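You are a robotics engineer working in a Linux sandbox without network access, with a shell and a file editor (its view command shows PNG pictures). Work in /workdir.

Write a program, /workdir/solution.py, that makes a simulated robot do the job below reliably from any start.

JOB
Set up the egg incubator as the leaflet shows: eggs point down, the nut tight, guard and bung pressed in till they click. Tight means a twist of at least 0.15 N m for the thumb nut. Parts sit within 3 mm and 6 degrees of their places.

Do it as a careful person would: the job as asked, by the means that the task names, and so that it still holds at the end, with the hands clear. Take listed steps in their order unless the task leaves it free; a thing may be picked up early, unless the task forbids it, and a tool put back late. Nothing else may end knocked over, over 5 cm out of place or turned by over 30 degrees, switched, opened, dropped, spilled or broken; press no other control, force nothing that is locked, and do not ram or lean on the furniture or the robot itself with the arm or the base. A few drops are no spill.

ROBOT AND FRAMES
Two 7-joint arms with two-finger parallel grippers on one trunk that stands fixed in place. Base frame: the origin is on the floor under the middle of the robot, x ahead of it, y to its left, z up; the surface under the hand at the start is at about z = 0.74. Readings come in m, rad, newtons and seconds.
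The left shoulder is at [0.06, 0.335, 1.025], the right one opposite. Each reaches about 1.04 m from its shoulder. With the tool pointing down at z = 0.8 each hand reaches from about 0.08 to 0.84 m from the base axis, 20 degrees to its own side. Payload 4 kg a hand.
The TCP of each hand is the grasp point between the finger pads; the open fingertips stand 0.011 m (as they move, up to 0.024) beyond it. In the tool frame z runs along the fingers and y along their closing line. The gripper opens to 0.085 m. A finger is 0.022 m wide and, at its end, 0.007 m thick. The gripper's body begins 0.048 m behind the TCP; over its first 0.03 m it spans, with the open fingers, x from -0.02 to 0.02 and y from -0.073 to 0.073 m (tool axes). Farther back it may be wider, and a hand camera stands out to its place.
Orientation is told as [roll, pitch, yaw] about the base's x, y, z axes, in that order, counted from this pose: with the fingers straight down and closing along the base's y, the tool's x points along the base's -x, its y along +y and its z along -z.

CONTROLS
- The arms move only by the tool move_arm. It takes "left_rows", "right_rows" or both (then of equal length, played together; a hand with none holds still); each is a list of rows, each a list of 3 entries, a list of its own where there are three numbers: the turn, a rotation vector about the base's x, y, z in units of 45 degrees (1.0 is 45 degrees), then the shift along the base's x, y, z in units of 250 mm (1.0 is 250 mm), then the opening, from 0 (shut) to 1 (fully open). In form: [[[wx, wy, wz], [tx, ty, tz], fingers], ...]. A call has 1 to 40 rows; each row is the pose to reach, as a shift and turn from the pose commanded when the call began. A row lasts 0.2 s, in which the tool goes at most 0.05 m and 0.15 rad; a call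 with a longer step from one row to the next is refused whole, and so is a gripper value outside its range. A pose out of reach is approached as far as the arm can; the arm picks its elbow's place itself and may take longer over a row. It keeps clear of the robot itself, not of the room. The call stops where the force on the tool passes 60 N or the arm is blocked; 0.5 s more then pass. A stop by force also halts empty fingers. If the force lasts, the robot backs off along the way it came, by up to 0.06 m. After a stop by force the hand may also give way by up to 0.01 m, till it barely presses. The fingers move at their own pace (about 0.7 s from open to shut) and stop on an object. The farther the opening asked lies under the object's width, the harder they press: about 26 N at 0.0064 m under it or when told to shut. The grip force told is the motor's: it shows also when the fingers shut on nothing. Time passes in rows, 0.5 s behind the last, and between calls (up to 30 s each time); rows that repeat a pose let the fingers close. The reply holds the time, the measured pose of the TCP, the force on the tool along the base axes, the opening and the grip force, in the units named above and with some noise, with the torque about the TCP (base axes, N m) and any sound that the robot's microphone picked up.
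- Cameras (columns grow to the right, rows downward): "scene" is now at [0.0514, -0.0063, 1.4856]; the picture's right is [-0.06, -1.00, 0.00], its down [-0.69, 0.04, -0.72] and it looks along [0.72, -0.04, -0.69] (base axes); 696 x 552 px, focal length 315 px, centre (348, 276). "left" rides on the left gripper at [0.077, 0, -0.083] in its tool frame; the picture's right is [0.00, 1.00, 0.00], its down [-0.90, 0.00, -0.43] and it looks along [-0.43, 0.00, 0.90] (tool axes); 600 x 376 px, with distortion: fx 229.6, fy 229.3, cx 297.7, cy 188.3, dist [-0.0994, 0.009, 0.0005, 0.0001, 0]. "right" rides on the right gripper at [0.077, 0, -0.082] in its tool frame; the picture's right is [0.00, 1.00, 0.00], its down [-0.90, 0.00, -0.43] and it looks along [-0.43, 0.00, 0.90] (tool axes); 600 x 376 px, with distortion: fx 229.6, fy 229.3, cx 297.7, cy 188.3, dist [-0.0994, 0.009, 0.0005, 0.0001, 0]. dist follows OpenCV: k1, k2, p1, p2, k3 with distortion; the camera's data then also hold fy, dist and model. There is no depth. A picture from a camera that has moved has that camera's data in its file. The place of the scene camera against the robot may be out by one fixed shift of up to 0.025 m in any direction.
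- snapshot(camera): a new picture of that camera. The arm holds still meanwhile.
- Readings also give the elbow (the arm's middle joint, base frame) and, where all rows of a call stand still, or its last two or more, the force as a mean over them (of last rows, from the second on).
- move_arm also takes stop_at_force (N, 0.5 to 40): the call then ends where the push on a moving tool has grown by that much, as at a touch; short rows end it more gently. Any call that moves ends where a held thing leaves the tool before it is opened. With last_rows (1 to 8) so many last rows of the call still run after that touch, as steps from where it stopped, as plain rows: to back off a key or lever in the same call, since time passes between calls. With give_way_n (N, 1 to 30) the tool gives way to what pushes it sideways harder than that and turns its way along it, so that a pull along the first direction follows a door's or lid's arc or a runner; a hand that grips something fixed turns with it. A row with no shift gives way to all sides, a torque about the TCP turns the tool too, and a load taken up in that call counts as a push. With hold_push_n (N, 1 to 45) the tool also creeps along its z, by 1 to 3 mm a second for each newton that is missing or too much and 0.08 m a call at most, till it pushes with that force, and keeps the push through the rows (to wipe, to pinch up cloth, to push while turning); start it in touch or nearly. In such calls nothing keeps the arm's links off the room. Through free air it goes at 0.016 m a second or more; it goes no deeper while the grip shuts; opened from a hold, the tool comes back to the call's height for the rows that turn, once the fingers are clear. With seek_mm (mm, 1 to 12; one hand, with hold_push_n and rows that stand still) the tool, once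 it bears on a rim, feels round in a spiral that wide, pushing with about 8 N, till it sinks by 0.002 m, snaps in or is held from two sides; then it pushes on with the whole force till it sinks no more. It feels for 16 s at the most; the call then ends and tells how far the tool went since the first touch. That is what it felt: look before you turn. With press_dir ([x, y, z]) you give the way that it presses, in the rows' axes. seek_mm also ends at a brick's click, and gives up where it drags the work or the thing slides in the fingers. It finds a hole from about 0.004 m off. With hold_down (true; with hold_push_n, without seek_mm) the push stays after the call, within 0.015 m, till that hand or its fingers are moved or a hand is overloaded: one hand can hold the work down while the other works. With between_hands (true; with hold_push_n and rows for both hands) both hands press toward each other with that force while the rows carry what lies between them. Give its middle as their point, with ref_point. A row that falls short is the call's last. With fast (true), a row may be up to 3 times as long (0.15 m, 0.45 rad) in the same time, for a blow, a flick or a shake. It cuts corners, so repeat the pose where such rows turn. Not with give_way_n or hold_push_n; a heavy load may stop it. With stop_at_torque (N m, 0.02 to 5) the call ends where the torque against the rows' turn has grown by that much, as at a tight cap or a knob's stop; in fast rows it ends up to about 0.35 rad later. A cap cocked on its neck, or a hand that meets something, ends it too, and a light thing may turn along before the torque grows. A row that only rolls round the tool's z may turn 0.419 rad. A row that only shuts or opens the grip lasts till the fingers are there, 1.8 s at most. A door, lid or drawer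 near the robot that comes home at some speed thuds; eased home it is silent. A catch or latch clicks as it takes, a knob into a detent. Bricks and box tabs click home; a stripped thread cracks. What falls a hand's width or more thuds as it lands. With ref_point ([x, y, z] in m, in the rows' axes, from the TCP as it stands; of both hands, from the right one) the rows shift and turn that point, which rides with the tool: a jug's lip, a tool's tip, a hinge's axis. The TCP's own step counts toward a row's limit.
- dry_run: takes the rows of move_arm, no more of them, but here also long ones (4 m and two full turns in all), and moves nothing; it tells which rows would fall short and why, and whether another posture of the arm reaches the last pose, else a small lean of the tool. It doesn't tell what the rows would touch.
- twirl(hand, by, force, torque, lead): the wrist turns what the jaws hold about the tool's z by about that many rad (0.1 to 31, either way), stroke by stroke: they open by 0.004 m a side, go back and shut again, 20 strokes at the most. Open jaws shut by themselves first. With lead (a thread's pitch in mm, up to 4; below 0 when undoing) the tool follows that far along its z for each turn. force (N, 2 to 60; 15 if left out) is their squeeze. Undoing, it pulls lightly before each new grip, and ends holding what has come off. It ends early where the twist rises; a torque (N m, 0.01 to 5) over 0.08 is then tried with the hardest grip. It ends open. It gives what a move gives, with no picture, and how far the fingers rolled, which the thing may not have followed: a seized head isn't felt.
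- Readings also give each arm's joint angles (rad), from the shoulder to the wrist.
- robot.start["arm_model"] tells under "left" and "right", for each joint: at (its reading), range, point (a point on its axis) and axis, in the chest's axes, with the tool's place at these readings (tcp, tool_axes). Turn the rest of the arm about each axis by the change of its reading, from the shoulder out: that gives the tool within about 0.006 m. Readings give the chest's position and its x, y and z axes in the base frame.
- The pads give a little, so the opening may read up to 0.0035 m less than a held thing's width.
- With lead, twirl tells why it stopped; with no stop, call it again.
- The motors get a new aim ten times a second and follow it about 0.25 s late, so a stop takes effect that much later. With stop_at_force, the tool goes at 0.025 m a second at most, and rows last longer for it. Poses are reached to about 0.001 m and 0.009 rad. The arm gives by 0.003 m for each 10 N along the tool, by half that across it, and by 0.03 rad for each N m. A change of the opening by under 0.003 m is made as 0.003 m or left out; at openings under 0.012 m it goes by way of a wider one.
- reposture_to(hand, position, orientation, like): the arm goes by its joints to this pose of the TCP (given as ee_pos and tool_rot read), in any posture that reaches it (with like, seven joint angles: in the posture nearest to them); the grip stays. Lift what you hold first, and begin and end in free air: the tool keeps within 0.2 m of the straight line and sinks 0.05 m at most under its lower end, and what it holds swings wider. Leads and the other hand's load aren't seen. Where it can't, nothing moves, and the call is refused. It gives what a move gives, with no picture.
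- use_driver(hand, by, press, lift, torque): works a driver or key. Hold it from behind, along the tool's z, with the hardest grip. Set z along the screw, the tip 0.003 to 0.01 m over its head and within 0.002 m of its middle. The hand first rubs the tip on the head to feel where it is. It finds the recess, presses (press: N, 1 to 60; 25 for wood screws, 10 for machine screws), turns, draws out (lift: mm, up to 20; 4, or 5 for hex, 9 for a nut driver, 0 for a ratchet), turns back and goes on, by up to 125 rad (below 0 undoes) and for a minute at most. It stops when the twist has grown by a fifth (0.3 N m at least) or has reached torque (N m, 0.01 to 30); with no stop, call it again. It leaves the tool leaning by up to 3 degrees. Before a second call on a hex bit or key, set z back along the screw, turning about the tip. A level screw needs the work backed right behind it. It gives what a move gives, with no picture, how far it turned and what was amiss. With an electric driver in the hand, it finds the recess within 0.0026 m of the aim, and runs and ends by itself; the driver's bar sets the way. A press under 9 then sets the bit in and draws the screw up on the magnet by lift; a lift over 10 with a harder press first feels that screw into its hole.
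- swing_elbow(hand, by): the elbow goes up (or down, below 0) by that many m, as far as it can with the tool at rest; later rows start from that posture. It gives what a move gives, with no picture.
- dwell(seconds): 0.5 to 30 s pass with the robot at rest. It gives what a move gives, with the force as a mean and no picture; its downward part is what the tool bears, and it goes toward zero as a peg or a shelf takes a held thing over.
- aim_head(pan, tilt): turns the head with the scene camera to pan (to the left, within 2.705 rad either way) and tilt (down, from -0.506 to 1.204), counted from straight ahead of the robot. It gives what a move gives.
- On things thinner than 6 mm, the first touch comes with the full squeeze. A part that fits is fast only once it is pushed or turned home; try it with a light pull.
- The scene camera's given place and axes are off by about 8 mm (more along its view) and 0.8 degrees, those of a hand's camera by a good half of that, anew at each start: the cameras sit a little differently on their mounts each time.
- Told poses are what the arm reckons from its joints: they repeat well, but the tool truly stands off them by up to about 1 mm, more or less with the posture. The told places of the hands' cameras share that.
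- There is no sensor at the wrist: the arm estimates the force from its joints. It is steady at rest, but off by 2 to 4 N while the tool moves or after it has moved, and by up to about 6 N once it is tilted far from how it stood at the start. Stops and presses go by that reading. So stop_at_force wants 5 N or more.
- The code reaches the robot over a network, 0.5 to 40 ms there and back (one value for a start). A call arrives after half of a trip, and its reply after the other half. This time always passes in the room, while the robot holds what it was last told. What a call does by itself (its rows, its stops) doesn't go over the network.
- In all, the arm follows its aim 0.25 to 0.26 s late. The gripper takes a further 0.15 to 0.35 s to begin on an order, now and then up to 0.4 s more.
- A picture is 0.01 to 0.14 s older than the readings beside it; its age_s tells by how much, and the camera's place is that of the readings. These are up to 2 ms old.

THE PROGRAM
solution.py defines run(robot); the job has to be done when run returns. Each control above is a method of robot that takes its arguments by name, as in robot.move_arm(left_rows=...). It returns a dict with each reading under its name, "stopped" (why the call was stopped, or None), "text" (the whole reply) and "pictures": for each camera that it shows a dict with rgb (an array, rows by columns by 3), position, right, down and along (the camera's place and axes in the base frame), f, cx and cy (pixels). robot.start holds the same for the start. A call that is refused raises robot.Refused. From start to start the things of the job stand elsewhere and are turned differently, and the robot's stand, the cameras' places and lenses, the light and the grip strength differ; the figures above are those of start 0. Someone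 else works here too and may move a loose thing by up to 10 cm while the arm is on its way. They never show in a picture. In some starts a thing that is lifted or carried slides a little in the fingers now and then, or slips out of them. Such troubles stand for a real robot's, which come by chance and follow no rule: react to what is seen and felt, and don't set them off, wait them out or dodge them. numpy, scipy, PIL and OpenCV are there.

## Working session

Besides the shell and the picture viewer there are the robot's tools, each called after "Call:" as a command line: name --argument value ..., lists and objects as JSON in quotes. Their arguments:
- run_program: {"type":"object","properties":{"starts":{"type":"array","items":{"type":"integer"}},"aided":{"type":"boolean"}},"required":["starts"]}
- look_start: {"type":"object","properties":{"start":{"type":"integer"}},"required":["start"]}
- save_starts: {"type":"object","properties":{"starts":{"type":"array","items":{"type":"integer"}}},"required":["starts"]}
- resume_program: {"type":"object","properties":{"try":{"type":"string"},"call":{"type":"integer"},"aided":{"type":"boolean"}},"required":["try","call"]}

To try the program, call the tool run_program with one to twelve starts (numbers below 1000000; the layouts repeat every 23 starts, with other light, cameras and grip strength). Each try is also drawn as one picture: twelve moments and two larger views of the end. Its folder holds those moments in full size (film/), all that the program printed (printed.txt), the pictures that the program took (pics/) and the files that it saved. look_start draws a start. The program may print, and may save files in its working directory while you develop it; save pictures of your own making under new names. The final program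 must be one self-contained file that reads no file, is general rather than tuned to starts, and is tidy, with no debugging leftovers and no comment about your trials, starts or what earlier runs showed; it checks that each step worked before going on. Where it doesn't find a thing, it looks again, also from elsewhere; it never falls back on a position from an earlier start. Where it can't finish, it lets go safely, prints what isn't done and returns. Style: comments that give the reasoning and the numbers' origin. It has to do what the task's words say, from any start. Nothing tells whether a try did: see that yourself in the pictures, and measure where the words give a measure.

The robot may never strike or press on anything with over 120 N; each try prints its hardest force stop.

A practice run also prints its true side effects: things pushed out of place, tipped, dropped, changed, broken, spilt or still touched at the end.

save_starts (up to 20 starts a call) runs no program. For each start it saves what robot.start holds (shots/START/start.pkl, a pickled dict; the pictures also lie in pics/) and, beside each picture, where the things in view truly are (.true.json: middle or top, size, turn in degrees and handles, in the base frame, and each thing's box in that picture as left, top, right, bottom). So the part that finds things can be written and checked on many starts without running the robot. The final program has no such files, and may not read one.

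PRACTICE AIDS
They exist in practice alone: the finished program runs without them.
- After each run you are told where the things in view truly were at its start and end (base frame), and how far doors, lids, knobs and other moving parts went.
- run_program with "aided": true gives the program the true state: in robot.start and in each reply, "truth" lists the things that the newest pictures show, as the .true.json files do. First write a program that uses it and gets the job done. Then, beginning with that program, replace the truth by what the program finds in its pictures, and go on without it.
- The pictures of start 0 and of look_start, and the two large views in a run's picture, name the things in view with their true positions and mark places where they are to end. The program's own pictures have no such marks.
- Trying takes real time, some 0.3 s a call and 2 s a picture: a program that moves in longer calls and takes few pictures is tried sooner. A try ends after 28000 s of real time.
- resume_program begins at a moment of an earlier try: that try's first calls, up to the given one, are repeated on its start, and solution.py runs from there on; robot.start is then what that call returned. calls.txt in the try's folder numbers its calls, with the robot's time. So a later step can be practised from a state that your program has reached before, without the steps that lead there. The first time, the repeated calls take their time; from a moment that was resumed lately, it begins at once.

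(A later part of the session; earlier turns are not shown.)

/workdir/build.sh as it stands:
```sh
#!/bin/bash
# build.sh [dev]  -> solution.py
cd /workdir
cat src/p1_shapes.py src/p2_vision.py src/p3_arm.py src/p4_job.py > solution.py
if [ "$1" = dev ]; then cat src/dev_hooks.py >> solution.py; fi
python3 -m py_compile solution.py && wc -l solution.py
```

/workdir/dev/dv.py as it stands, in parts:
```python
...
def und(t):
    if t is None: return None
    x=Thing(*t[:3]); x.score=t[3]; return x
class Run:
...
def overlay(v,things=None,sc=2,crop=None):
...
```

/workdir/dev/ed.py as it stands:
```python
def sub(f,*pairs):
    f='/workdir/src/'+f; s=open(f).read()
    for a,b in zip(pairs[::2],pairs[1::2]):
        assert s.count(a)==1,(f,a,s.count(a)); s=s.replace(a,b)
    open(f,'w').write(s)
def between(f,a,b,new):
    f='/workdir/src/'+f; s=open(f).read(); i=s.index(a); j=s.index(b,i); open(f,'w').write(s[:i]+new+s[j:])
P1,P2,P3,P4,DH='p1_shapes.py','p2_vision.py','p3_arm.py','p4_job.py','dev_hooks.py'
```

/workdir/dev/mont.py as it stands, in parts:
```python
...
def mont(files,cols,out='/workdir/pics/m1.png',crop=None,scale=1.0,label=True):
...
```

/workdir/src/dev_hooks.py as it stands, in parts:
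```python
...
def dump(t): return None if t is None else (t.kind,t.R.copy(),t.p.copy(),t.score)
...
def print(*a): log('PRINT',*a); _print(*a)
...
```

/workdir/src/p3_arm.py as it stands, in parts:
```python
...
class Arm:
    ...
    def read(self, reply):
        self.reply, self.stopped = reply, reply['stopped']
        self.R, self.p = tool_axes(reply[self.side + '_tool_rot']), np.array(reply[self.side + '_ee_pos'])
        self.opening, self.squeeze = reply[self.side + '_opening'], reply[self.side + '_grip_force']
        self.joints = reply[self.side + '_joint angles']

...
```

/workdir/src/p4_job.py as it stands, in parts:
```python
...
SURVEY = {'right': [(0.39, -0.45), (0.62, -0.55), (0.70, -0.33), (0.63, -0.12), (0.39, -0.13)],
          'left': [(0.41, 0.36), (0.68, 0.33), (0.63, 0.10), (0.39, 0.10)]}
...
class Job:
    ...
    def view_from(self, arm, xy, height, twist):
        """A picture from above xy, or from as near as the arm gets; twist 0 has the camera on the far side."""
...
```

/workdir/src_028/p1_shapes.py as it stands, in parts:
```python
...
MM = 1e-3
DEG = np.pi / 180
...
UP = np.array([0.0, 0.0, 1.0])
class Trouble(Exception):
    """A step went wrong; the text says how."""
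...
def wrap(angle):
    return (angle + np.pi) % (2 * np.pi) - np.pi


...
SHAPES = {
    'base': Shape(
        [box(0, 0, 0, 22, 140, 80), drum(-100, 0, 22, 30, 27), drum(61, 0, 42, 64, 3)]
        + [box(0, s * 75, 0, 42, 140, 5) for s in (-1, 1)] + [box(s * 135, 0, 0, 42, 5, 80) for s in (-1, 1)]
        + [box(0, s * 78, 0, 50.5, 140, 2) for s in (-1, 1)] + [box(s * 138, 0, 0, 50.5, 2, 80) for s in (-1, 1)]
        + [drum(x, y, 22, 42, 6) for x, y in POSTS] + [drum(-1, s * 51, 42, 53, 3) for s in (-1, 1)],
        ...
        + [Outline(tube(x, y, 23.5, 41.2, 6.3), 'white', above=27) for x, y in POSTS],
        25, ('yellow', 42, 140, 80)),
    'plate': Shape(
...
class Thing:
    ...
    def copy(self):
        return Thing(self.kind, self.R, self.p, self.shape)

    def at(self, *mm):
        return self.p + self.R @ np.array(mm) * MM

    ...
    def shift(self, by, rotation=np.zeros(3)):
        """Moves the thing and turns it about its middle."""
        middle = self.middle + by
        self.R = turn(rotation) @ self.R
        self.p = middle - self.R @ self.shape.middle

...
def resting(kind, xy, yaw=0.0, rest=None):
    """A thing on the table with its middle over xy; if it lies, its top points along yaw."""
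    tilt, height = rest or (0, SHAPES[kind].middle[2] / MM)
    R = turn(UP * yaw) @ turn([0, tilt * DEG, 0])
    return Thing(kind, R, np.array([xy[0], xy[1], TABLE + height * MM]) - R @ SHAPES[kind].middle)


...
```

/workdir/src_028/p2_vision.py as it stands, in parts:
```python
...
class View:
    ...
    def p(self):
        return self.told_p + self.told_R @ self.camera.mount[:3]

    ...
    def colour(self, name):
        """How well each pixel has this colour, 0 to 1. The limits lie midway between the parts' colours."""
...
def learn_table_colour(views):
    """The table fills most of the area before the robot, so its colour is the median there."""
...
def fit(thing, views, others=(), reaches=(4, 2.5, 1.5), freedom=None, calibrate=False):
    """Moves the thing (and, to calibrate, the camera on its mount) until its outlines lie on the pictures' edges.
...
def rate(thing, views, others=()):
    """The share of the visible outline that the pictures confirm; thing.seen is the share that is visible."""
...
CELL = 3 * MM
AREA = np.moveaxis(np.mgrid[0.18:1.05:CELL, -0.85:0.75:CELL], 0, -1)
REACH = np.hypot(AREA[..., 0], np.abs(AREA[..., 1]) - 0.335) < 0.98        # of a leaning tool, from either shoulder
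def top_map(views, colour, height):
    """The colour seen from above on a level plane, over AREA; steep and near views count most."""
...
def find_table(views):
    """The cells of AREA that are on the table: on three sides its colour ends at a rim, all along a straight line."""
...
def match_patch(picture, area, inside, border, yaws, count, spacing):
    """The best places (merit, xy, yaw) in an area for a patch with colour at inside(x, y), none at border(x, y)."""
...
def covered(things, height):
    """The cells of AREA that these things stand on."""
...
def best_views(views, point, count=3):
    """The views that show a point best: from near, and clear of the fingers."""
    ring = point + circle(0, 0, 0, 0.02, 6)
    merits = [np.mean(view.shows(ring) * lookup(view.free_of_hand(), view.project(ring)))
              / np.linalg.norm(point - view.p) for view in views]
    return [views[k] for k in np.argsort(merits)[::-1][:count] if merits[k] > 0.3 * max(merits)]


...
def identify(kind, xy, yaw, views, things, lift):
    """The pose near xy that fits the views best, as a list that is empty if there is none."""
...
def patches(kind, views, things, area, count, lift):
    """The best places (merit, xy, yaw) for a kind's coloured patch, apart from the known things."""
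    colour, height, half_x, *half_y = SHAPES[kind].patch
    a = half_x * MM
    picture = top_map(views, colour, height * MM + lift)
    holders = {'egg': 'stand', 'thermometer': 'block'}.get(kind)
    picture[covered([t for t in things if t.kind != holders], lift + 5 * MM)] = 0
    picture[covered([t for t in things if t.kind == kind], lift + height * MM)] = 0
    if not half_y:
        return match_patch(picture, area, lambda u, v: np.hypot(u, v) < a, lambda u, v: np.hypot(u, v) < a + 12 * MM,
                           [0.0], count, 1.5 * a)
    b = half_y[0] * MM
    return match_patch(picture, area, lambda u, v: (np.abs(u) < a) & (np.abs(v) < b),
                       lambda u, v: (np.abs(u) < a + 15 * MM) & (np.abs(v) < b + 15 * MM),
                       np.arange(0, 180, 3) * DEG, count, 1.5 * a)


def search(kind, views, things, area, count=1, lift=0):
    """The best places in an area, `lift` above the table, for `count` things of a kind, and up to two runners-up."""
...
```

```bash
cd /workdir && grep -v '   \. ' runs/032_start124/log.txt | grep -v ' look ' | cut -c1-200 | head; for s in 125 126 127 128; do echo == $s; grep -B4 -A14 'not between' runs/032_start$s/log.txt | grep -E 'refit|PRINT' | head -4 | cut -c1-170;  grep -A70 'not between' runs/032_start$s/log.txt | grep PLAN | head -1; done; cat > /tmp/c.py <<'E'
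import sys; sys.argv=['x']
exec(open('/workdir/dev/dv.py').read().split("if __name__")[0])
r=Run('032_start124'); ns=sorted(r.meta); print(ns,[r.meta[n]['side'] for n in ns][:3])
mont([cv2.resize(r(n).rgb[:,:,::-1],None,fx=.66,fy=.66) for n in ns[:12]],3)
E
python3 /tmp/c.py
```

```text
   0    0.0 STEP 0 finding the parts cpu 0 real 0
  18   28.4 calib right base:0.87(675.0,-109.1,740.0) t0.0 (1.2,-0.8,-5.4,-1.2,-4.2,1.5)
  62   96.7 PRINT Stopped: the base is nowhere to be seen at finding the parts
== 125
 113  191.3 refit [113] LOST nut:0.86(703.1,16.9,740.0) t0.0 rate 0.00 moved 
 113  191.3 PRINT Setback: the nut is not between the fingers.
 118  201.2 refit [118, 116] bung:0.76(680.5,105.0,740.0) t0.0 moved (0.3,-0.1,0.0)
 118  201.2 refit [118, 116] egg:0.92(745.9,-191.5,740.0) t0.0 moved (-0.0,-0.6,0.0)
 118  201.2 PLAN nut (685.3,-53.1,740.0) right cost 1.6 w 26 room 12 Seat (449.2,-88.7,787.9) t0 0.6s
== 126
  93  158.7 refit [93] LOST plate:0.80(436.3,-272.7,740.0) t0.0 rate 0.01 moved 
  93  158.7 PRINT Setback: the plate is not between the fingers.
  98  169.6 refit [96] egg:0.65(629.7,-200.7,740.0) t0.0 moved (0.4,0.2,0.0)
  98  169.6 refit [98, 96] plate:0.82(502.5,-311.5,740.0) t0.0 moved (0.0,0.0,0.0)
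  98  169.6 PLAN plate (502.5,-311.5,740.0) right cost 0.1 w 16 room 12 Seat (540.3,-34.3,781.8) t0 0.2s
== 127
  66  125.8 refit [66] LOST guard:0.92(744.2,-190.1,740.0) t0.0 rate 0.01 moved 
  66  125.8 PRINT Setback: the guard is not between the fingers.
  71  136.5 refit [71, 69] stand:0.75(710.0,-424.3,740.0) t0.0 moved (-0.2,0.6,0.0)
  71  136.5 refit [71, 69] nut:0.85(745.8,-262.4,740.0) t0.0 moved (0.2,0.4,0.0)
  71  136.5 PLAN guard (749.7,-126.3,740.0) right cost 1.6 w 16 room 12 Seat (586.4,-43.4,791.6) t0 0.1s
== 128
  67  128.3 refit [67] LOST guard:0.91(711.6,93.6,740.0) t0.0 rate 0.01 moved 
  67  128.3 PRINT Setback: the guard is not between the fingers.
  72  139.2 refit [72] cover:0.75(578.9,271.3,740.0) t0.0 moved (0.3,1.0,0.0)
  72  139.2 refit [72, 70] nut:0.88(657.5,-12.4,740.0) t0.0 moved (0.5,0.2,0.0)
  72  139.2 PLAN guard (761.1,41.4,740.0) right cost 2.7 w 16 room 12 Seat (523.8,-259.8,792.3) t0 0.1s
[4, 6, 8, 10, 12, 14, 16, 18, 22, 24, 26, 28, 30, 32, 34, 36, 38, 40, 42, 44, 46, 48, 50, 52, 54, 56, 58, 60, 62] ['right', 'right', 'right']
```

```bash
cd /workdir && cat > /tmp/c.py <<'E'
import sys; sys.argv=['x']
exec(open('/workdir/dev/dv.py').read().split("if __name__")[0])
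r=Run('032_start124'); ns=[n for n in sorted(r.meta) if r.meta[n]['side']=='left']
ims=[]
for k in range(3):
    vs=[r(n) for n in ns[7*k:7*k+7]]; cam=vs[0].camera; cam.mount=np.zeros(6)
    views,close=vs[:4],vs[4:]
    learn_table_colour(views); print('table',cam.table_colour)
    for base in search('base',views,[],REACH)[:1]:
        print('found',base.p,base.yaw/DEG,base.score)
        use=close+best_views(views,base.middle,2)
        s=fit(base,use,reaches=(14,10,6,4,2.5,1.5),calibrate=True)
        print(' cal',s,base.p,base.yaw/DEG,cam.mount*1e3,[round(rate(base,[v]),2) for v in use])
        if k==0: ims=[overlay(v,[base],1) for v in use]
mont(ims,2)
E
python3 /tmp/c.py
```

```text
table [ 0.22398219 -0.19480759  4.821372  ]
found [ 0.63548636 -0.14804233  0.74      ] 154.77946558270287 0.13279710457119345
 cal 0.05748127806559146 [ 0.63979997 -0.14791251  0.74      ] 153.35189930917758 [  0.16624113   4.77028028   5.50748471  -3.57208955 -14.24309878
   2.51288214] [np.float64(0.05), np.float64(0.05), np.float64(0.03), np.float64(0.11)]
table [ 0.20214161 -0.15805432  4.9527817 ]
found [ 0.63101877 -0.12962123  0.74      ] -164.01893058886813 0.123376395920449
 cal 0.28758630556283105 [ 0.61981989 -0.11973572  0.74      ] -168.806839638549 [ 0.18044518 -0.10704235  7.27378769 -1.419268    3.06237667 -7.98038655] [np.float64(0.24), np.float64(0.31), np.float64(0.39), np.float64(0.14)]
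table [ 0.2041646 -0.162772   4.9357443]
found [ 0.5648124  -0.05828306  0.74      ] -133.89205849700366 0.061547060461474824
 cal 0.059363000360801395 [ 0.55949468 -0.05397382  0.74      ] -130.74858395886193 [  5.54272397   0.54635484  -0.57011262  -1.54419119 -25.80580817
   3.17140757] [np.float64(0.03), np.float64(0.07), np.float64(0.07), np.float64(0.07), np.float64(0.04)]
```

View /workdir/pics/m1.png

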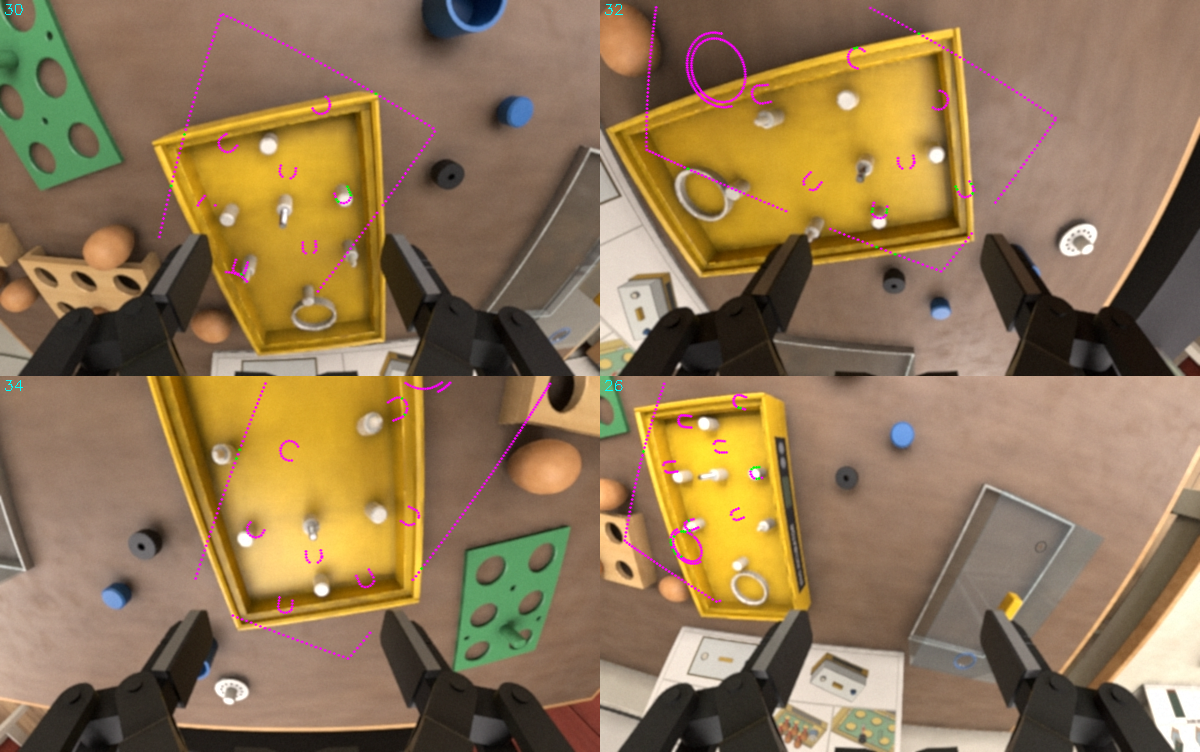

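```bash
cd /workdir && cat > /tmp/c.py <<'E'
import sys; sys.argv=['x']
exec(open('/workdir/dev/dv.py').read().split("if __name__")[0])
r=Run('032_start124'); ns=[n for n in sorted(r.meta) if r.meta[n]['side']=='left']
ims=[]
vs=[r(n) for n in ns[:7]]; cam=vs[0].camera; cam.mount=np.zeros(6)
views,close=vs[:4],vs[4:]
learn_table_colour(views)
for v in views:
    ims.append(cv2.resize(v.rgb[:,:,::-1],None,fx=.66,fy=.66)); ims.append(cv2.resize(np.dstack([(v.colour('yellow')*255).astype(np.uint8)]*3),None,fx=.66,fy=.66))
m=top_map(views,'yellow',.042); im=np.dstack([(m[::-1,::-1]*255).astype(np.uint8)]*3); ims.append(cv2.resize(im,(396,248)))
print(patches('base',views,[],REACH,5,0))
for xy in [p[1:] for p in patches('base',views,[],REACH,5,0)]:
    print([(t.p,t.yaw/DEG,t.score) for t in identify('base',*xy,views,[],0)])
mont(ims,3)
E
python3 /tmp/c.py
```

```text
[(np.float64(0.4159613847732544), array([ 0.633, -0.148]), np.float64(2.722713633111154)), (np.float64(0.1445300579071045), array([ 0.822, -0.055]), np.float64(1.5707963267948966)), (np.float64(0.027033304795622826), array([0.633, 0.194]), np.float64(0.7853981633974483)), (np.float64(0.027033304795622826), array([0.78 , 0.344]), np.float64(0.7853981633974483)), (np.float64(0.011628016829490662), array([0.489, 0.005]), np.float64(1.8325957145940461))]
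[(array([ 0.63548636, -0.14804233,  0.74      ]), np.float64(154.77946558270287), np.float64(0.13279710457119345))]
[(array([ 0.8373974 , -0.04199993,  0.74      ]), np.float64(-91.37597314642524), np.float64(0.07268080837891168))]
[(array([0.64365775, 0.21001455, 0.74      ]), np.float64(-136.95946891751697), np.float64(0.044449130593083315))]
[(array([0.79884548, 0.35162686, 0.74      ]), np.float64(43.13293049722185), np.float64(0.05263683709619389))]
[(array([ 0.49580696, -0.00247223,  0.74      ]), np.float64(104.49191682130883), np.float64(0.04562648239156035))]
```

View /workdir/pics/m1.png

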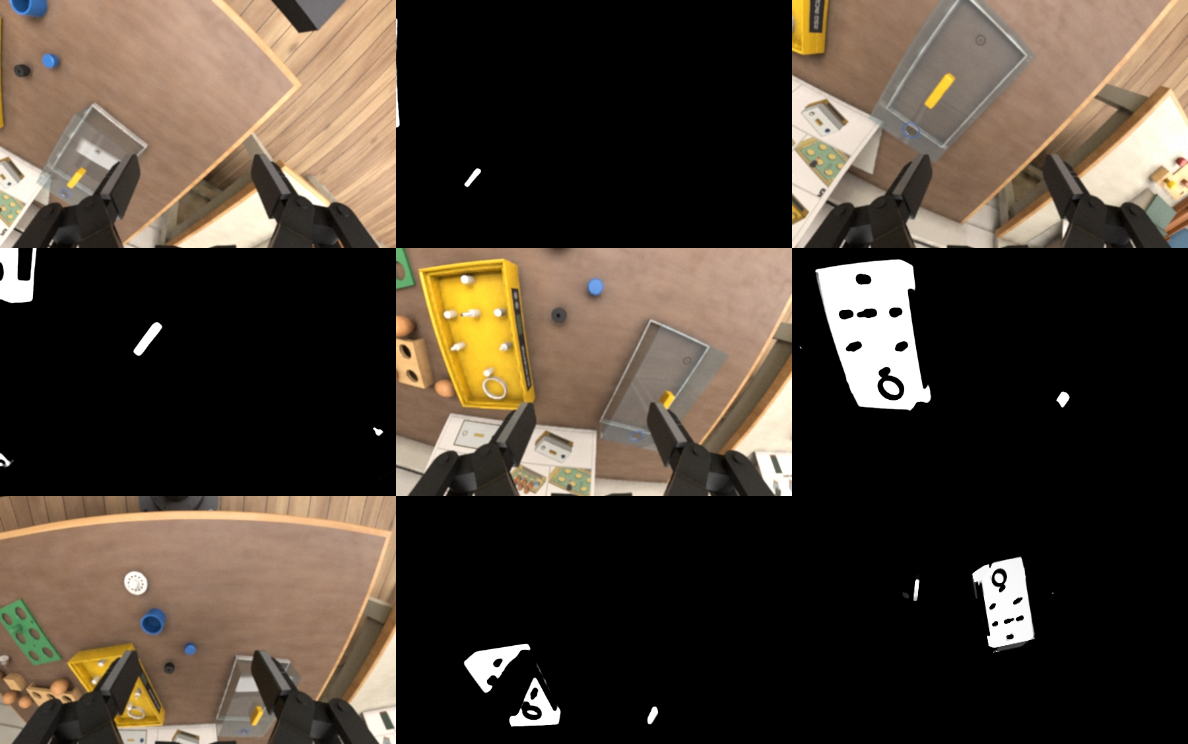

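```bash
cd /workdir && cat > /tmp/c.py <<'E'
import sys; sys.argv=['x']
exec(open('/workdir/dev/dv.py').read().split("if __name__")[0])
r=Run('032_start124'); ns=[n for n in sorted(r.meta) if r.meta[n]['side']=='left']
vs=[r(n) for n in ns[:7]]; cam=vs[0].camera; cam.mount=np.zeros(6)
views,close=vs[:4],vs[4:]
learn_table_colour(views)
m=top_map(views,'yellow',.042); print(m.min(),m.max(),np.isnan(m).sum(),m.shape)
t=resting('base',(0.675,-0.109),-169*DEG)
im=np.dstack([(m*255).astype(np.uint8)]*3)
for th,c in((t,(0,255,0)),(resting('base',(.633,-.148),2.7227),(255,0,255))):
    P=np.array([th.at(i*140,j*80,0)[:2] for i,j in((1,1),(1,-1),(-1,-1),(-1,1))]); uv=((P-AREA[0,0])/CELL)[:,::-1]
    cv2.polylines(im,[uv.astype(np.int32)],True,c,1)
mont([cv2.resize(im[60:280,130:400],None,fx=3,fy=3)],1)
E
python3 /tmp/c.py
```

```text
0.0 0.9977302 0 (291, 534)
```

View /workdir/pics/m1.png

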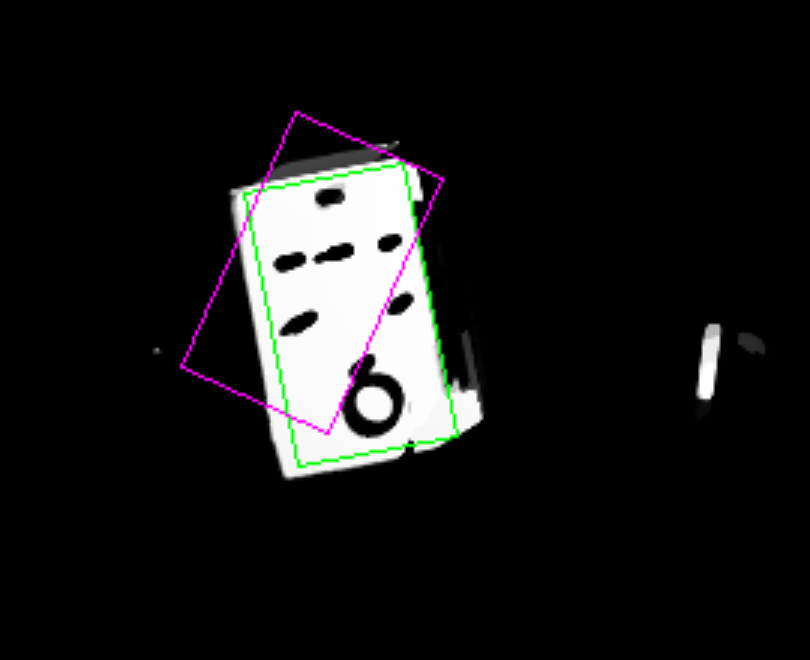

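```bash
cd /workdir && nproc && cat > dev/basebench.py <<'E'
import sys; A=sys.argv[1:]; sys.argv=['x']
exec(open('/workdir/dev/dv.py').read().split("if __name__")[0])
cv2.setNumThreads(1)
def one(d):
    name=d.split('/')[3]; out=[]
    try: r=Run(name)
    except Exception: return out
    if not r.states or r.states[0]['k']!=0: return out
    if name=='032_start124': T=resting('base',(0.675,-0.109),-169*DEG)
    elif len(r.states)>1: T=und(r.states[1]['things'][0])
    else: return out
    for side in('right','left'):
        ns=[n for n in sorted(r.meta) if r.meta[n]['side']==side]; k=len(SURVEY[side])
        views=[r(n) for n in ns[:k]]; close=[r(n) for n in ns[k:k+3]]; cam=views[0].camera; cam.mount=np.zeros(6); cam.calibrated=False
        for v in views+close: v.held=None
        learn_table_colour(views); res={}
        for vn,vs in(('far',views),('close',close)):
          for h in(42,50):
            pic=top_map(vs,'yellow',h*MM)
            for w in(15,30,45,60):
                a,b=.14,.08
                m,xy,yaw=match_patch(pic,REACH,lambda u,v:(np.abs(u)<a)&(np.abs(v)<b),lambda u,v:(np.abs(u)<a+w*MM)&(np.abs(v)<b+w*MM),np.arange(0,180,3)*DEG,1,1.5*a)[0]
                res[vn,h,w]=(m,np.linalg.norm(xy-T.p[:2])/MM,abs(wrap(2*(yaw-T.yaw))/2/DEG))
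        out.append((name,side,res))
    return out
if __name__=='__main__':
    from multiprocessing import Pool
    R=sum(Pool(4).map(one,sorted(glob.glob('/workdir/runs/0[123][0-9]_*/dev.pkl'))[-70:]),[])
    pickle.dump(R,open('/tmp/bb.pkl','wb')); print(len(R))
    for key in R[0][2]:
        x=np.array([r[2][key] for r in R]); print(key,'merit min/med',np.round(np.percentile(x[:,0],[0,50]),2),'mm',np.round(np.percentile(x[:,1],[50,90,97,100]),0),'deg',np.round(np.percentile(x[:,2],[50,90,97,100]),1))
E
OMP_NUM_THREADS=1 timeout 570 python3 dev/basebench.py
```

```text
2
124
('far', 42, 15) merit min/med [0.4  0.59] mm [ 7. 21. 38. 81.] deg [ 0.5  2.6  3.  89.7]
('far', 42, 30) merit min/med [0.5  0.72] mm [ 6. 14. 20. 70.] deg [0.6 3.  3.1 5.7]
('far', 42, 45) merit min/med [0.58 0.77] mm [ 5. 13. 17. 70.] deg [0.6 2.6 3.1 5.7]
('far', 42, 60) merit min/med [0.61 0.8 ] mm [ 5. 13. 18. 70.] deg [0.5 2.5 3.  5.7]
('far', 50, 15) merit min/med [0.44 0.67] mm [ 6. 14. 24. 73.] deg [ 0.5  2.4  3.1 48.3]
('far', 50, 30) merit min/med [0.56 0.74] mm [ 5. 10. 17. 73.] deg [0.6 3.  3.3 3.4]
('far', 50, 45) merit min/med [0.6  0.79] mm [ 6. 11. 17. 73.] deg [0.5 2.8 3.4 3.9]
('far', 50, 60) merit min/med [0.62 0.81] mm [ 6. 11. 17. 73.] deg [0.5 3.  3.4 3.9]
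('close', 42, 15) merit min/med [0.36 0.53] mm [ 4. 50. 80. 93.] deg [ 0.8 17.8 88.9 90. ]
('close', 42, 30) merit min/med [0.47 0.66] mm [ 3. 13. 34. 51.] deg [0.5 2.5 3.4 5.8]
('close', 42, 45) merit min/med [0.55 0.7 ] mm [ 3. 10. 15. 18.] deg [0.5 2.4 3.1 3.5]
('close', 42, 60) merit min/med [0.59 0.73] mm [ 3. 10. 15. 18.] deg [0.5 2.2 2.8 3.5]
('close', 50, 15) merit min/med [0.41 0.7 ] mm [ 2.  6. 12. 20.] deg [0.5 2.2 2.9 3.4]
('close', 50, 30) merit min/med [0.58 0.72] mm [2. 6. 7. 9.] deg [0.5 2.  2.9 3.4]
('close', 50, 45) merit min/med [0.59 0.74] mm [2. 6. 7. 9.] deg [0.5 2.  2.9 3.4]
('close', 50, 60) merit min/med [0.59 0.74] mm [2. 6. 7. 9.] deg [0.5 2.  2.8 3.4]
```

```bash
cd /workdir && cat > dev/rectbench.py <<'E'
import sys; A=sys.argv[1:]; sys.argv=['x']
exec(open('/workdir/dev/dv.py').read().split("if __name__")[0])
cv2.setNumThreads(1)
def one(d):
    name=d.split('/')[3]; out=[]
    try: r=Run(name)
    except Exception: return out
    if len(r.states)<2 or r.states[0]['k']!=0: return out
    T=[und(t) for t in r.states[1]['things']]; views=[]
    for side in('right','left'):
        ns=[n for n in sorted(r.meta) if r.meta[n]['side']==side]; views+=[r(n) for n in ns[:len(SURVEY[side])+3]]
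    things=[t for t in T if t.kind in('base','leaflet')]; area=REACH&find_table(views)
    for kind in('plate','cover','stand','block'):
        t=next((t for t in T if t.kind==kind),None)
        if t is None: out.append((name,kind,None)); continue
        colour,h,a,b=SHAPES[kind].patch; a*=MM; b*=MM
        pic=top_map(views,colour,h*MM); pic[covered(things,5*MM)]=0; res={}
        for w in(15,22,30,45):
            c=match_patch(pic,area,lambda u,v:(np.abs(u)<a)&(np.abs(v)<b),lambda u,v:(np.abs(u)<a+w*MM)&(np.abs(v)<b+w*MM),np.arange(0,180,3)*DEG,5,1.5*a)
            k=int(np.argmin([np.linalg.norm(x[1]-t.p[:2]) for x in c])); m,xy,yaw=c[k]; n=4 if kind=='block' else 2
            res[w]=(m,np.linalg.norm(xy-t.p[:2])/MM,abs(wrap(n*(yaw-t.yaw))/n/DEG),k)
        out.append((name,kind,res)); things.append(t)
        if kind=='stand': things+=[x for x in T if x.kind in('pot','guard','nut','bung','egg')]
    return out
if __name__=='__main__':
    from multiprocessing import Pool
    R=sum(Pool(2).map(one,sorted(glob.glob('/workdir/runs/0[123][0-9]_*/dev.pkl'))[-62:]),[])
    print([(r[0],r[1]) for r in R if r[2] is None])
    for kind in('plate','cover','stand','block'):
      for w in(15,22,30,45):
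        x=np.array([r[2][w] for r in R if r[1]==kind and r[2]]); print(kind,w,len(x),'merit',np.round(np.percentile(x[:,0],[0,50]),2),'mm',np.round(np.percentile(x[:,1],[50,90,97,100]),0),'deg',np.round(np.percentile(x[:,2],[50,90,97,100]),1),'rank',x[:,3].max())
E
OMP_NUM_THREADS=1 timeout 570 python3 dev/rectbench.py
```

```text
[('032_start124', 'plate'), ('032_start124', 'cover'), ('032_start124', 'stand'), ('032_start124', 'block')]
plate 15 54 merit [0.66 0.68] mm [1. 2. 2. 2.] deg [0.5 1.3 1.9 2.2] rank 0.0
plate 22 54 merit [0.69 0.71] mm [1. 2. 2. 2.] deg [0.5 1.3 1.9 2.2] rank 0.0
plate 30 54 merit [0.7  0.72] mm [1. 2. 2. 2.] deg [0.5 1.3 1.9 2.2] rank 0.0
plate 45 54 merit [0.72 0.73] mm [1. 2. 2. 2.] deg [0.5 1.3 1.9 2.2] rank 0.0
cover 15 54 merit [0.44 0.79] mm [2. 3. 4. 5.] deg [1.7 3.8 4.9 6.5] rank 0.0
cover 22 54 merit [0.47 0.82] mm [2. 3. 4. 6.] deg [2.2 4.  5.7 6.5] rank 0.0
cover 30 54 merit [0.49 0.82] mm [2. 3. 4. 6.] deg [2.2 4.2 6.1 6.5] rank 0.0
cover 45 54 merit [0.5  0.83] mm [2. 3. 5. 8.] deg [2.3 5.3 6.8 7.3] rank 0.0
stand 15 54 merit [0.53 0.58] mm [1. 2. 3. 4.] deg [2.8 3.1 3.1 3.2] rank 0.0
stand 22 54 merit [0.57 0.63] mm [1. 2. 2. 2.] deg [2.8 3.1 3.1 3.2] rank 0.0
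stand 30 54 merit [0.59 0.65] mm [1. 3. 3. 3.] deg [2.8 3.  3.1 3.2] rank 0.0
stand 45 54 merit [0.6  0.66] mm [2. 3. 3. 4.] deg [2.9 3.1 3.1 3.2] rank 0.0
block 15 54 merit [0.45 0.87] mm [1. 2. 2. 5.] deg [0.2 0.4 1.  1.7] rank 0.0
block 22 54 merit [0.49 0.9 ] mm [1. 2. 2. 5.] deg [0.2 0.5 3.  3.2] rank 0.0
block 30 54 merit [0.53 0.93] mm [1. 2. 2. 5.] deg [0.2 0.4 1.4 3. ] rank 0.0
block 45 54 merit [0.56 0.95] mm [1. 2. 2. 5.] deg [0.2 3.  3.3 3.4] rank 0.0
```

```bash
cd /workdir && cat > /tmp/e.py <<'E'
exec(open('/workdir/dev/ed.py').read())
sub(P1,"25, ('yellow', 42, 140, 80)),","25, ('yellow', 50, 140, 80)),")
sub(P2,'''    b = half_y[0] * MM
    return match_patch(picture, area, lambda u, v: (np.abs(u) < a) & (np.abs(v) < b),
                       lambda u, v: (np.abs(u) < a + 15 * MM) & (np.abs(v) < b + 15 * MM),
''','''    # Seen at a slant, the walls of a big thing widen its patch by some 15 mm, so its border has to be wider still.
    b = half_y[0] * MM
    border = max(15 * MM, b / 2)
    return match_patch(picture, area, lambda u, v: (np.abs(u) < a) & (np.abs(v) < b),
                       lambda u, v: (np.abs(u) < a + border) & (np.abs(v) < b + border),
''')
E
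python3 /tmp/e.py; cat > dev/calbench.py <<'E'
import sys; A=sys.argv[1:]; sys.argv=['x']
exec(open('/workdir/dev/dv.py').read().split("if __name__")[0])
cv2.setNumThreads(1)
def one(d):
    name=d.split('/')[3]; out=[]
    try: r=Run(name)
    except Exception: return out
    if not r.states or r.states[0]['k']!=0: return out
    if name=='032_start124': T=resting('base',(0.675,-0.109),-169*DEG)
    elif len(r.states)>1: T=und(r.states[1]['things'][0])
    else: return out
    for side in('right','left'):
        ns=[n for n in sorted(r.meta) if r.meta[n]['side']==side]; k=len(SURVEY[side])
        views=[r(n) for n in ns[:k]]; close=[r(n) for n in ns[k:k+3]]; cam=views[0].camera; m0=cam.mount; cam.mount=np.zeros(6); cam.calibrated=False
        learn_table_colour(views); res={}
        rough=search('base',views,[],REACH)[0]; near=search('base',close,[],REACH)[0]; flip=near.copy(); flip.shift(np.zeros(3),UP*np.pi)
        for nm,b in(('rough',rough),('near',near),('flip',flip)):
            cam.mount=np.zeros(6); s0=b.score
            s=fit(b,close+best_views(views,b.middle,2),reaches=(14,10,6,4,2.5,1.5),calibrate=True)
            res[nm]=(s0,s,np.linalg.norm(b.p-T.p)/MM,abs(wrap(b.yaw-T.yaw))/DEG,np.abs(cam.mount-m0)[:3].max()/MM)
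        out.append((name,side,res))
    return out
if __name__=='__main__':
    from multiprocessing import Pool
    R=sum(Pool(2).map(one,sorted(glob.glob('/workdir/runs/0[123][0-9]_*/dev.pkl'))[-70:]),[])
    pickle.dump(R,open('/tmp/cb.pkl','wb')); print(len(R))
    for key in R[0][2]:
        x=np.array([r[2][key] for r in R]); print(key,'score',np.round(np.percentile(x[:,1],[0,5,50,95,100]),2))
    for name,side,res in R:
        if any(res[k][1]<.72 or res[k][2]>3 or res[k][3]>1 for k in('rough','near')): print(name,side,{k:np.round(v,2).tolist() for k,v in res.items()})
E
OMP_NUM_THREADS=1 timeout 578 python3 dev/calbench.py
```

```text
124
rough score [0.38 0.83 0.9  0.92 0.93]
near score [0.49 0.83 0.9  0.92 0.93]
flip score [0.37 0.43 0.49 0.53 0.56]
016_start3 right {'rough': [0.59, 0.4, 66.1, 0.73, 1.54], 'near': [0.24, 0.61, 0.63, 0.16, 0.53], 'flip': [0.0, 0.49, 0.64, 179.75, 0.54]}
020_start100 right {'rough': [0.57, 0.38, 60.05, 1.17, 3.38], 'near': [0.24, 0.49, 6.74, 7.69, 9.18], 'flip': [0.0, 0.37, 9.41, 175.88, 7.38]}
```

```bash
cd /workdir && cat > /tmp/e.py <<'E'
exec(open('/workdir/dev/ed.py').read())
between(P4,"            for base in search('base', views, [], self.area)[:1]:","        raise Trouble('the base is nowhere",'''            for rough in search('base', views, [], self.area)[:1]:
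                close = [self.view_from(arm, rough.p, 0.13, side) for side in (140, 50, -40)]
                # A right fit scores about 0.9, and the base turned end for end about 0.5.
                for base in search('base', close, [], self.area)[:1] + [rough]:
                    if fit(base, close + best_views(views, base.middle, 2), reaches=(14, 10, 6, 4, 2.5, 1.5),
                           calibrate=True) > 0.65:
                        arm.camera.calibrated = True
                        return base, views + close
                    arm.camera.mount = np.zeros(6)
''')
E
python3 /tmp/e.py; awk 'length>120' src/p*.py; ./build.sh dev; grep -n "calib" runs/016_start3/log.txt runs/020_start100/log.txt | cut -c1-160
```

```text
2053 solution.py
runs/016_start3/log.txt:36:  34   52.8 calib right base:0.90(609.7,-100.1,740.0) t0.0 err(0.7,-0.1,0.0) T0 dy0.3 (3.7,-2.2,-6.3,-4.6,-4.7,6.2)
runs/016_start3/log.txt:66:  63   96.0 calib left base:0.91(609.1,-99.8,740.0) t0.0 err(0.1,0.2,0.0) T0 dy0.3 (-3.8,0.3,8.7,7.5,1.1,-4.2)
runs/020_start100/log.txt:36:  34   52.6 calib right base:0.87(421.3,-107.1,740.0) t0.0 (-2.7,1.9,5.8,2.5,3.6,2.1)
runs/020_start100/log.txt:52:  49   74.8 calib left base:0.90(421.2,-107.9,740.0) t0.0 (4.7,0.7,0.8,1.1,-0.0,1.9)
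```

Call:
run_program --starts '[124,130,131,132,133,134]'

```text
start 124: the program ran to its end; ended at 1041 s after 500 calls; force stops 0; side effects: none; picture: runs/033_start124/film.png
truly, at the start (base frame, m): incubator base middle [0.675, -0.109, 0.772], turned -169.0 degrees; water pot middle [0.456, 0.01, 0.758], turned 73.0 degrees; egg plate middle [0.508, -0.365, 0.757], turned 14.0 degrees; hatching egg middle [0.668, -0.309, 0.768], turned -168.0 degrees; hatching egg middle [0.792, -0.375, 0.78], turned -90.0 degrees; hatching egg middle [0.767, -0.509, 0.768], turned 100.0 degrees; hatching egg middle [0.81, -0.228, 0.759], turned 3.0 degrees; hatching egg middle [0.665, -0.593, 0.768], turned -74.0 degrees; hatching egg middle [0.761, -0.587, 0.768], turned 109.0 degrees; incubator cover middle [0.705, 0.257, 0.784], turned 173.0 degrees; thermometer middle [0.609, -0.519, 0.755], turned -117.0 degrees; pot guard middle [0.377, -0.02, 0.752], turned 112.0 degrees; thumb nut middle [0.593, 0.031, 0.751], turned -131.0 degrees; filler bung middle [0.533, 0.086, 0.75], turned 93.0 degrees
truly, at the end (base frame, m): incubator base middle [0.675, -0.109, 0.772], turned -169.0 degrees; water pot middle [0.773, -0.09, 0.78], turned -21.0 degrees; egg plate middle [0.646, -0.115, 0.799], turned -169.0 degrees; hatching egg middle [0.701, -0.072, 0.798], turned -154.0 degrees; hatching egg middle [0.713, -0.135, 0.798], turned -124.0 degrees; hatching egg middle [0.592, -0.158, 0.798], turned -141.0 degrees; hatching egg middle [0.652, -0.146, 0.798], turned 41.0 degrees; hatching egg middle [0.64, -0.084, 0.798], turned 131.0 degrees; hatching egg middle [0.579, -0.095, 0.798], turned 134.0 degrees; incubator cover middle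 [0.674, -0.108, 0.826], turned -169.0 degrees; thermometer middle [0.58, -0.126, 0.839], turned -169.0 degrees; pot guard middle [0.773, -0.09, 0.804], turned 4.0 degrees; thumb nut middle [0.615, -0.121, 0.799], turned -1.0 degrees; filler bung middle [0.772, -0.09, 0.854], turned 12.0 degrees; thermometer block middle [0.69, -0.525, 0.755], turned -90.0 degrees
Setback: the bung is not where it was.
done sim 1037 cpu 74 real 1044

start 130: the program ran to its end; ended at 839 s after 371 calls; force stops 0; side effects: none; picture: runs/033_start130/film.png
truly, at the start (base frame, m): incubator base middle [0.673, -0.061, 0.772], turned 99.0 degrees; water pot middle [0.662, 0.139, 0.758], turned 165.0 degrees; egg plate middle [0.417, -0.339, 0.757], turned 173.0 degrees; hatching egg middle [0.507, -0.134, 0.768], turned 164.0 degrees; hatching egg middle [0.832, -0.32, 0.768], turned 65.0 degrees; hatching egg middle [0.748, -0.394, 0.78], turned -86.0 degrees; hatching egg middle [0.428, -0.166, 0.768], turned 12.0 degrees; hatching egg middle [0.536, -0.464, 0.768], turned -169.0 degrees; hatching egg middle [0.734, -0.498, 0.768], turned -151.0 degrees; incubator cover middle [0.673, 0.366, 0.784], turned -132.0 degrees; thermometer middle [0.925, -0.371, 0.755], turned 34.0 degrees; pot guard middle [0.509, -0.021, 0.752], turned -36.0 degrees; thumb nut middle [0.422, 0.157, 0.751], turned -56.0 degrees; filler bung middle [0.504, 0.133, 0.75], turned 12.0 degrees; egg stand middle [0.712, -0.334, 0.755], turned -86.0 degrees; thermometer block middle [0.64, -0.475, 0.755], turned -90.0 degrees
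truly, at the end (base frame, m): incubator base middle [0.673, -0.061, 0.772], turned 99.0 degrees; water pot middle [0.689, -0.159, 0.78], turned -141.0 degrees; egg plate middle [0.668, -0.032, 0.799], turned 99.0 degrees; hatching egg middle [0.646, -0.098, 0.798], turned -66.0 degrees; hatching egg middle [0.69, 0.035, 0.798], turned 119.0 degrees; hatching egg middle [0.71, -0.088, 0.798], turned -109.0 degrees; hatching egg middle [0.626, 0.024, 0.798], turned 32.0 degrees; hatching egg middle [0.636, -0.037, 0.798], turned -24.0 degrees; hatching egg middle [0.7, -0.026, 0.798], turned 169.0 degrees; incubator cover middle [0.673, -0.061, 0.826], turned 99.0 degrees; thermometer middle [0.659, 0.034, 0.839], turned -51.0 degrees; pot guard middle [0.689, -0.159, 0.804], turned 64.0 degrees; thumb nut middle [0.664, -0.001, 0.799], turned -9.0 degrees; filler bung middle [0.688, -0.159, 0.854], turned -40.0 degrees; thermometer block middle [0.64, -0.475, 0.755], turned -90.0 degrees; cage block middle [0.52, 0.975, 0.755], turned -90.0 degrees
Setback: the egg slipped out of the fingers.
done sim 835 cpu 60 real 905

start 131: the program ran to its end; ended at 801 s after 365 calls; force stops 0; side effects: none; picture: runs/033_start131/film.png
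truly, at the start (base frame, m): incubator base middle [0.505, -0.09, 0.772], turned 1.0 degrees; water pot middle [0.382, 0.054, 0.758], turned -10.0 degrees; egg plate middle [0.484, -0.293, 0.757], turned -16.0 degrees; hatching egg middle [0.755, -0.439, 0.768], turned 12.0 degrees; hatching egg middle [0.825, -0.356, 0.768], turned 107.0 degrees; hatching egg middle [0.758, -0.194, 0.768], turned -26.0 degrees; hatching egg middle [0.54, -0.453, 0.768], turned 44.0 degrees; hatching egg middle [0.678, -0.263, 0.78], turned -1.0 degrees; hatching egg middle [0.679, -0.558, 0.768], turned 40.0 degrees; incubator cover middle [0.548, 0.362, 0.784], turned 165.0 degrees; thermometer middle [0.55, -0.572, 0.755], turned -60.0 degrees; pot guard middle [0.73, 0.178, 0.752], turned -150.0 degrees; thumb nut middle [0.508, 0.125, 0.751], turned -28.0 degrees; filler bung middle [0.704, -0.051, 0.75], turned 112.0 degrees; thermometer block middle [0.64, -0.475, 0.755], turned -90.0 degrees; egg stand middle [0.71, -0.325, 0.755], turned -90.0 degrees
truly, at the end (base frame, m): incubator base middle [0.506, -0.09, 0.772], turned 1.0 degrees; water pot middle [0.405, -0.091, 0.78], turned 66.0 degrees; egg plate middle [0.536, -0.09, 0.799], turned 1.0 degrees; hatching egg middle [0.473, -0.059, 0.798], turned 60.0 degrees; hatching egg middle [0.598, -0.121, 0.798], turned -118.0 degrees; hatching egg middle [0.597, -0.057, 0.798], turned -55.0 degrees; hatching egg middle [0.536, -0.122, 0.798], turned -119.0 degrees; hatching egg middle [0.474, -0.123, 0.798], turned 91.0 degrees; hatching egg middle [0.535, -0.058, 0.798], turned -93.0 degrees; incubator cover middle [0.505, -0.09, 0.826], turned 1.0 degrees; thermometer middle [0.6, -0.089, 0.839], turned -165.0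 degrees; pot guard middle [0.405, -0.091, 0.804], turned 76.0 degrees; thumb nut middle [0.567, -0.09, 0.799], turned -60.0 degrees; filler bung middle [0.405, -0.092, 0.854], turned 112.0 degrees; thermometer block middle [0.64, -0.475, 0.755], turned -90.0 degrees; cage block middle [0.52, 0.975, 0.755], turned -90.0 degrees
Setback: the plate is not between the fingers.
done sim 797 cpu 59 real 805

start 132: the program ran to its end; ended at 830 s after 360 calls; force stops 0; side effects: none; picture: runs/033_start132/film.png
truly, at the start (base frame, m): incubator base middle [0.639, 0.009, 0.772], turned 113.0 degrees; water pot middle [0.507, 0.26, 0.758], turned -18.0 degrees; egg plate middle [0.447, -0.277, 0.757], turned -71.0 degrees; hatching egg middle [0.742, -0.398, 0.768], turned -14.0 degrees; hatching egg middle [0.799, -0.314, 0.768], turned -78.0 degrees; hatching egg middle [0.628, -0.507, 0.768], turned -119.0 degrees; hatching egg middle [0.441, -0.061, 0.768], turned 148.0 degrees; hatching egg middle [0.543, -0.441, 0.768], turned -30.0 degrees; hatching egg middle [0.735, -0.465, 0.768], turned 86.0 degrees; incubator cover middle [0.57, 0.443, 0.784], turned -21.0 degrees; thermometer middle [0.6, -0.365, 0.769], turned -98.0 degrees; pot guard middle [0.336, 0.02, 0.752], turned -148.0 degrees; thumb nut middle [0.637, 0.209, 0.751], turned 68.0 degrees; filler bung middle [0.807, 0.235, 0.75], turned 98.0 degrees; thermometer block middle [0.599, -0.365, 0.755], turned -98.0 degrees; egg stand middle [0.71, -0.275, 0.755], turned -90.0 degrees
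truly, at the end (base frame, m): incubator base middle [0.639, 0.009, 0.772], turned 113.0 degrees; water pot middle [0.678, -0.082, 0.78], turned -146.0 degrees; egg plate middle [0.628, 0.037, 0.799], turned 113.0 degrees; hatching egg middle [0.633, 0.107, 0.798], turned 143.0 degrees; hatching egg middle [0.681, -0.008, 0.798], turned -115.0 degrees; hatching egg middle [0.622, -0.033, 0.798], turned 118.0 degrees; hatching egg middle [0.657, 0.05, 0.798], turned -53.0 degrees; hatching egg middle [0.598, 0.025, 0.798], turned 128.0 degrees; hatching egg middle [0.574, 0.082, 0.798], turned 169.0 degrees; incubator cover middle [0.639, 0.01, 0.826], turned 113.0 degrees; thermometer middle [0.601, 0.097, 0.839], turned -99.0 degrees; pot guard middle [0.678, -0.082, 0.804], turned 29.0 degrees; thumb nut middle [0.615, 0.065, 0.799], turned 18.0 degrees; filler bung middle [0.678, -0.082, 0.854], turned 75.0 degrees; thermometer block middle [0.599, -0.365, 0.755], turned -98.0 degrees
done sim 825 cpu 64 real 926

start 133: the program ran to its end; ended at 804 s after 358 calls; force stops 0; side effects: none; picture: runs/033_start133/film.png
truly, at the start (base frame, m): incubator base middle [0.405, -0.075, 0.772], turned 108.0 degrees; water pot middle [0.388, 0.135, 0.758], turned 94.0 degrees; egg plate middle [0.469, -0.407, 0.757], turned -106.0 degrees; hatching egg middle [0.734, -0.186, 0.768], turned 112.0 degrees; hatching egg middle [0.823, -0.367, 0.768], turned -23.0 degrees; hatching egg middle [0.737, -0.45, 0.768], turned -115.0 degrees; hatching egg middle [0.605, -0.208, 0.768], turned 99.0 degrees; hatching egg middle [0.718, -0.083, 0.768], turned 137.0 degrees; hatching egg middle [0.582, -0.098, 0.768], turned -152.0 degrees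; incubator cover middle [0.683, 0.3, 0.784], turned 163.0 degrees; thermometer middle [0.543, -0.523, 0.763], turned -172.0 degrees; pot guard middle [0.652, 0.028, 0.752], turned 176.0 degrees; thumb nut middle [0.795, -0.164, 0.751], turned 120.0 degrees; filler bung middle [0.681, 0.087, 0.75], turned -3.0 degrees; thermometer block middle [0.627, -0.463, 0.755], turned -91.0 degrees; egg stand middle [0.71, -0.325, 0.755], turned -90.0 degrees
truly, at the end (base frame, m): incubator base middle [0.405, -0.074, 0.772], turned 109.0 degrees; water pot middle [0.437, -0.17, 0.78], turned 97.0 degrees; egg plate middle [0.395, -0.046, 0.799], turned 109.0 degrees; hatching egg middle [0.345, 0.003, 0.798], turned -170.0 degrees; hatching egg middle [0.385, -0.115, 0.798], turned 86.0 degrees; hatching egg middle [0.405, 0.023, 0.798], turned 38.0 degrees; hatching egg middle [0.365, -0.056, 0.798], turned -152.0 degrees; hatching egg middle [0.446, -0.094, 0.798], turned -131.0 degrees; hatching egg middle [0.426, -0.035, 0.798], turned -118.0 degrees; incubator cover middle [0.405, -0.075, 0.826], turned 108.0 degrees; thermometer middle [0.376, 0.016, 0.839], turned 93.0 degrees; pot guard middle [0.437, -0.17, 0.804], turned 75.0 degrees; thumb nut middle [0.385, -0.017, 0.799], turned -163.0 degrees; filler bung middle [0.437, -0.17, 0.854], turned -118.0 degrees; thermometer block middle [0.627, -0.463, 0.755], turned -91.0 degrees; cage block middle [0.52, 0.975, 0.755], turned -90.0 degrees
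done sim 799 cpu 61 real 892

start 134: the program ran to its end; ended at 838 s after 371 calls; force stops 0; side effects: none; picture: runs/033_start134/film.png
truly, at the start (base frame, m): incubator base middle [0.443, -0.03, 0.772], turned -5.0 degrees; water pot middle [0.561, 0.166, 0.758], turned 4.0 degrees; egg plate middle [0.422, -0.276, 0.757], turned -117.0 degrees; hatching egg middle [0.723, 0.001, 0.768], turned 94.0 degrees; hatching egg middle [0.728, -0.513, 0.768], turned -88.0 degrees; hatching egg middle [0.754, -0.221, 0.768], turned -6.0 degrees; hatching egg middle [0.575, -0.515, 0.768], turned 104.0 degrees; hatching egg middle [0.594, -0.6, 0.768], turned 75.0 degrees; hatching egg middle [0.842, -0.386, 0.768], turned -140.0 degrees; incubator cover middle [0.63, 0.338, 0.784], turned -157.0 degrees; thermometer middle [0.734, -0.604, 0.755], turned -112.0 degrees; pot guard middle [0.679, 0.127, 0.752], turned -153.0 degrees; thumb nut middle [0.687, -0.152, 0.751], turned -6.0 degrees; filler bung middle [0.706, 0.061, 0.75], turned -64.0 degrees
truly, at the end (base frame, m): incubator base middle [0.443, -0.03, 0.772], turned -6.0 degrees; water pot middle [0.343, -0.021, 0.78], turned 87.0 degrees; egg plate middle [0.473, -0.033, 0.799], turned -5.0 degrees; hatching egg middle [0.538, -0.007, 0.798], turned -2.0 degrees; hatching egg middle [0.409, -0.06, 0.798], turned 161.0 degrees; hatching egg middle [0.532, -0.071, 0.798], turned -86.0 degrees; hatching egg middle [0.476, -0.002, 0.798], turned 24.0 degrees; hatching egg middle [0.47, -0.065, 0.798], turned -95.0 degrees; hatching egg middle [0.414, 0.004, 0.798], turned 169.0 degrees; incubator cover middle [0.443, -0.03, 0.826], turned -6.0 degrees; thermometer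 middle [0.538, -0.039, 0.839], turned -170.0 degrees; pot guard middle [0.343, -0.021, 0.804], turned 5.0 degrees; thumb nut middle [0.504, -0.036, 0.799], turned 30.0 degrees; filler bung middle [0.344, -0.02, 0.854], turned 171.0 degrees; thermometer block middle [0.64, -0.525, 0.755], turned -90.0 degrees; cage block middle [0.52, 0.925, 0.755], turned -90.0 degrees
done sim 833 cpu 65 real 968
```

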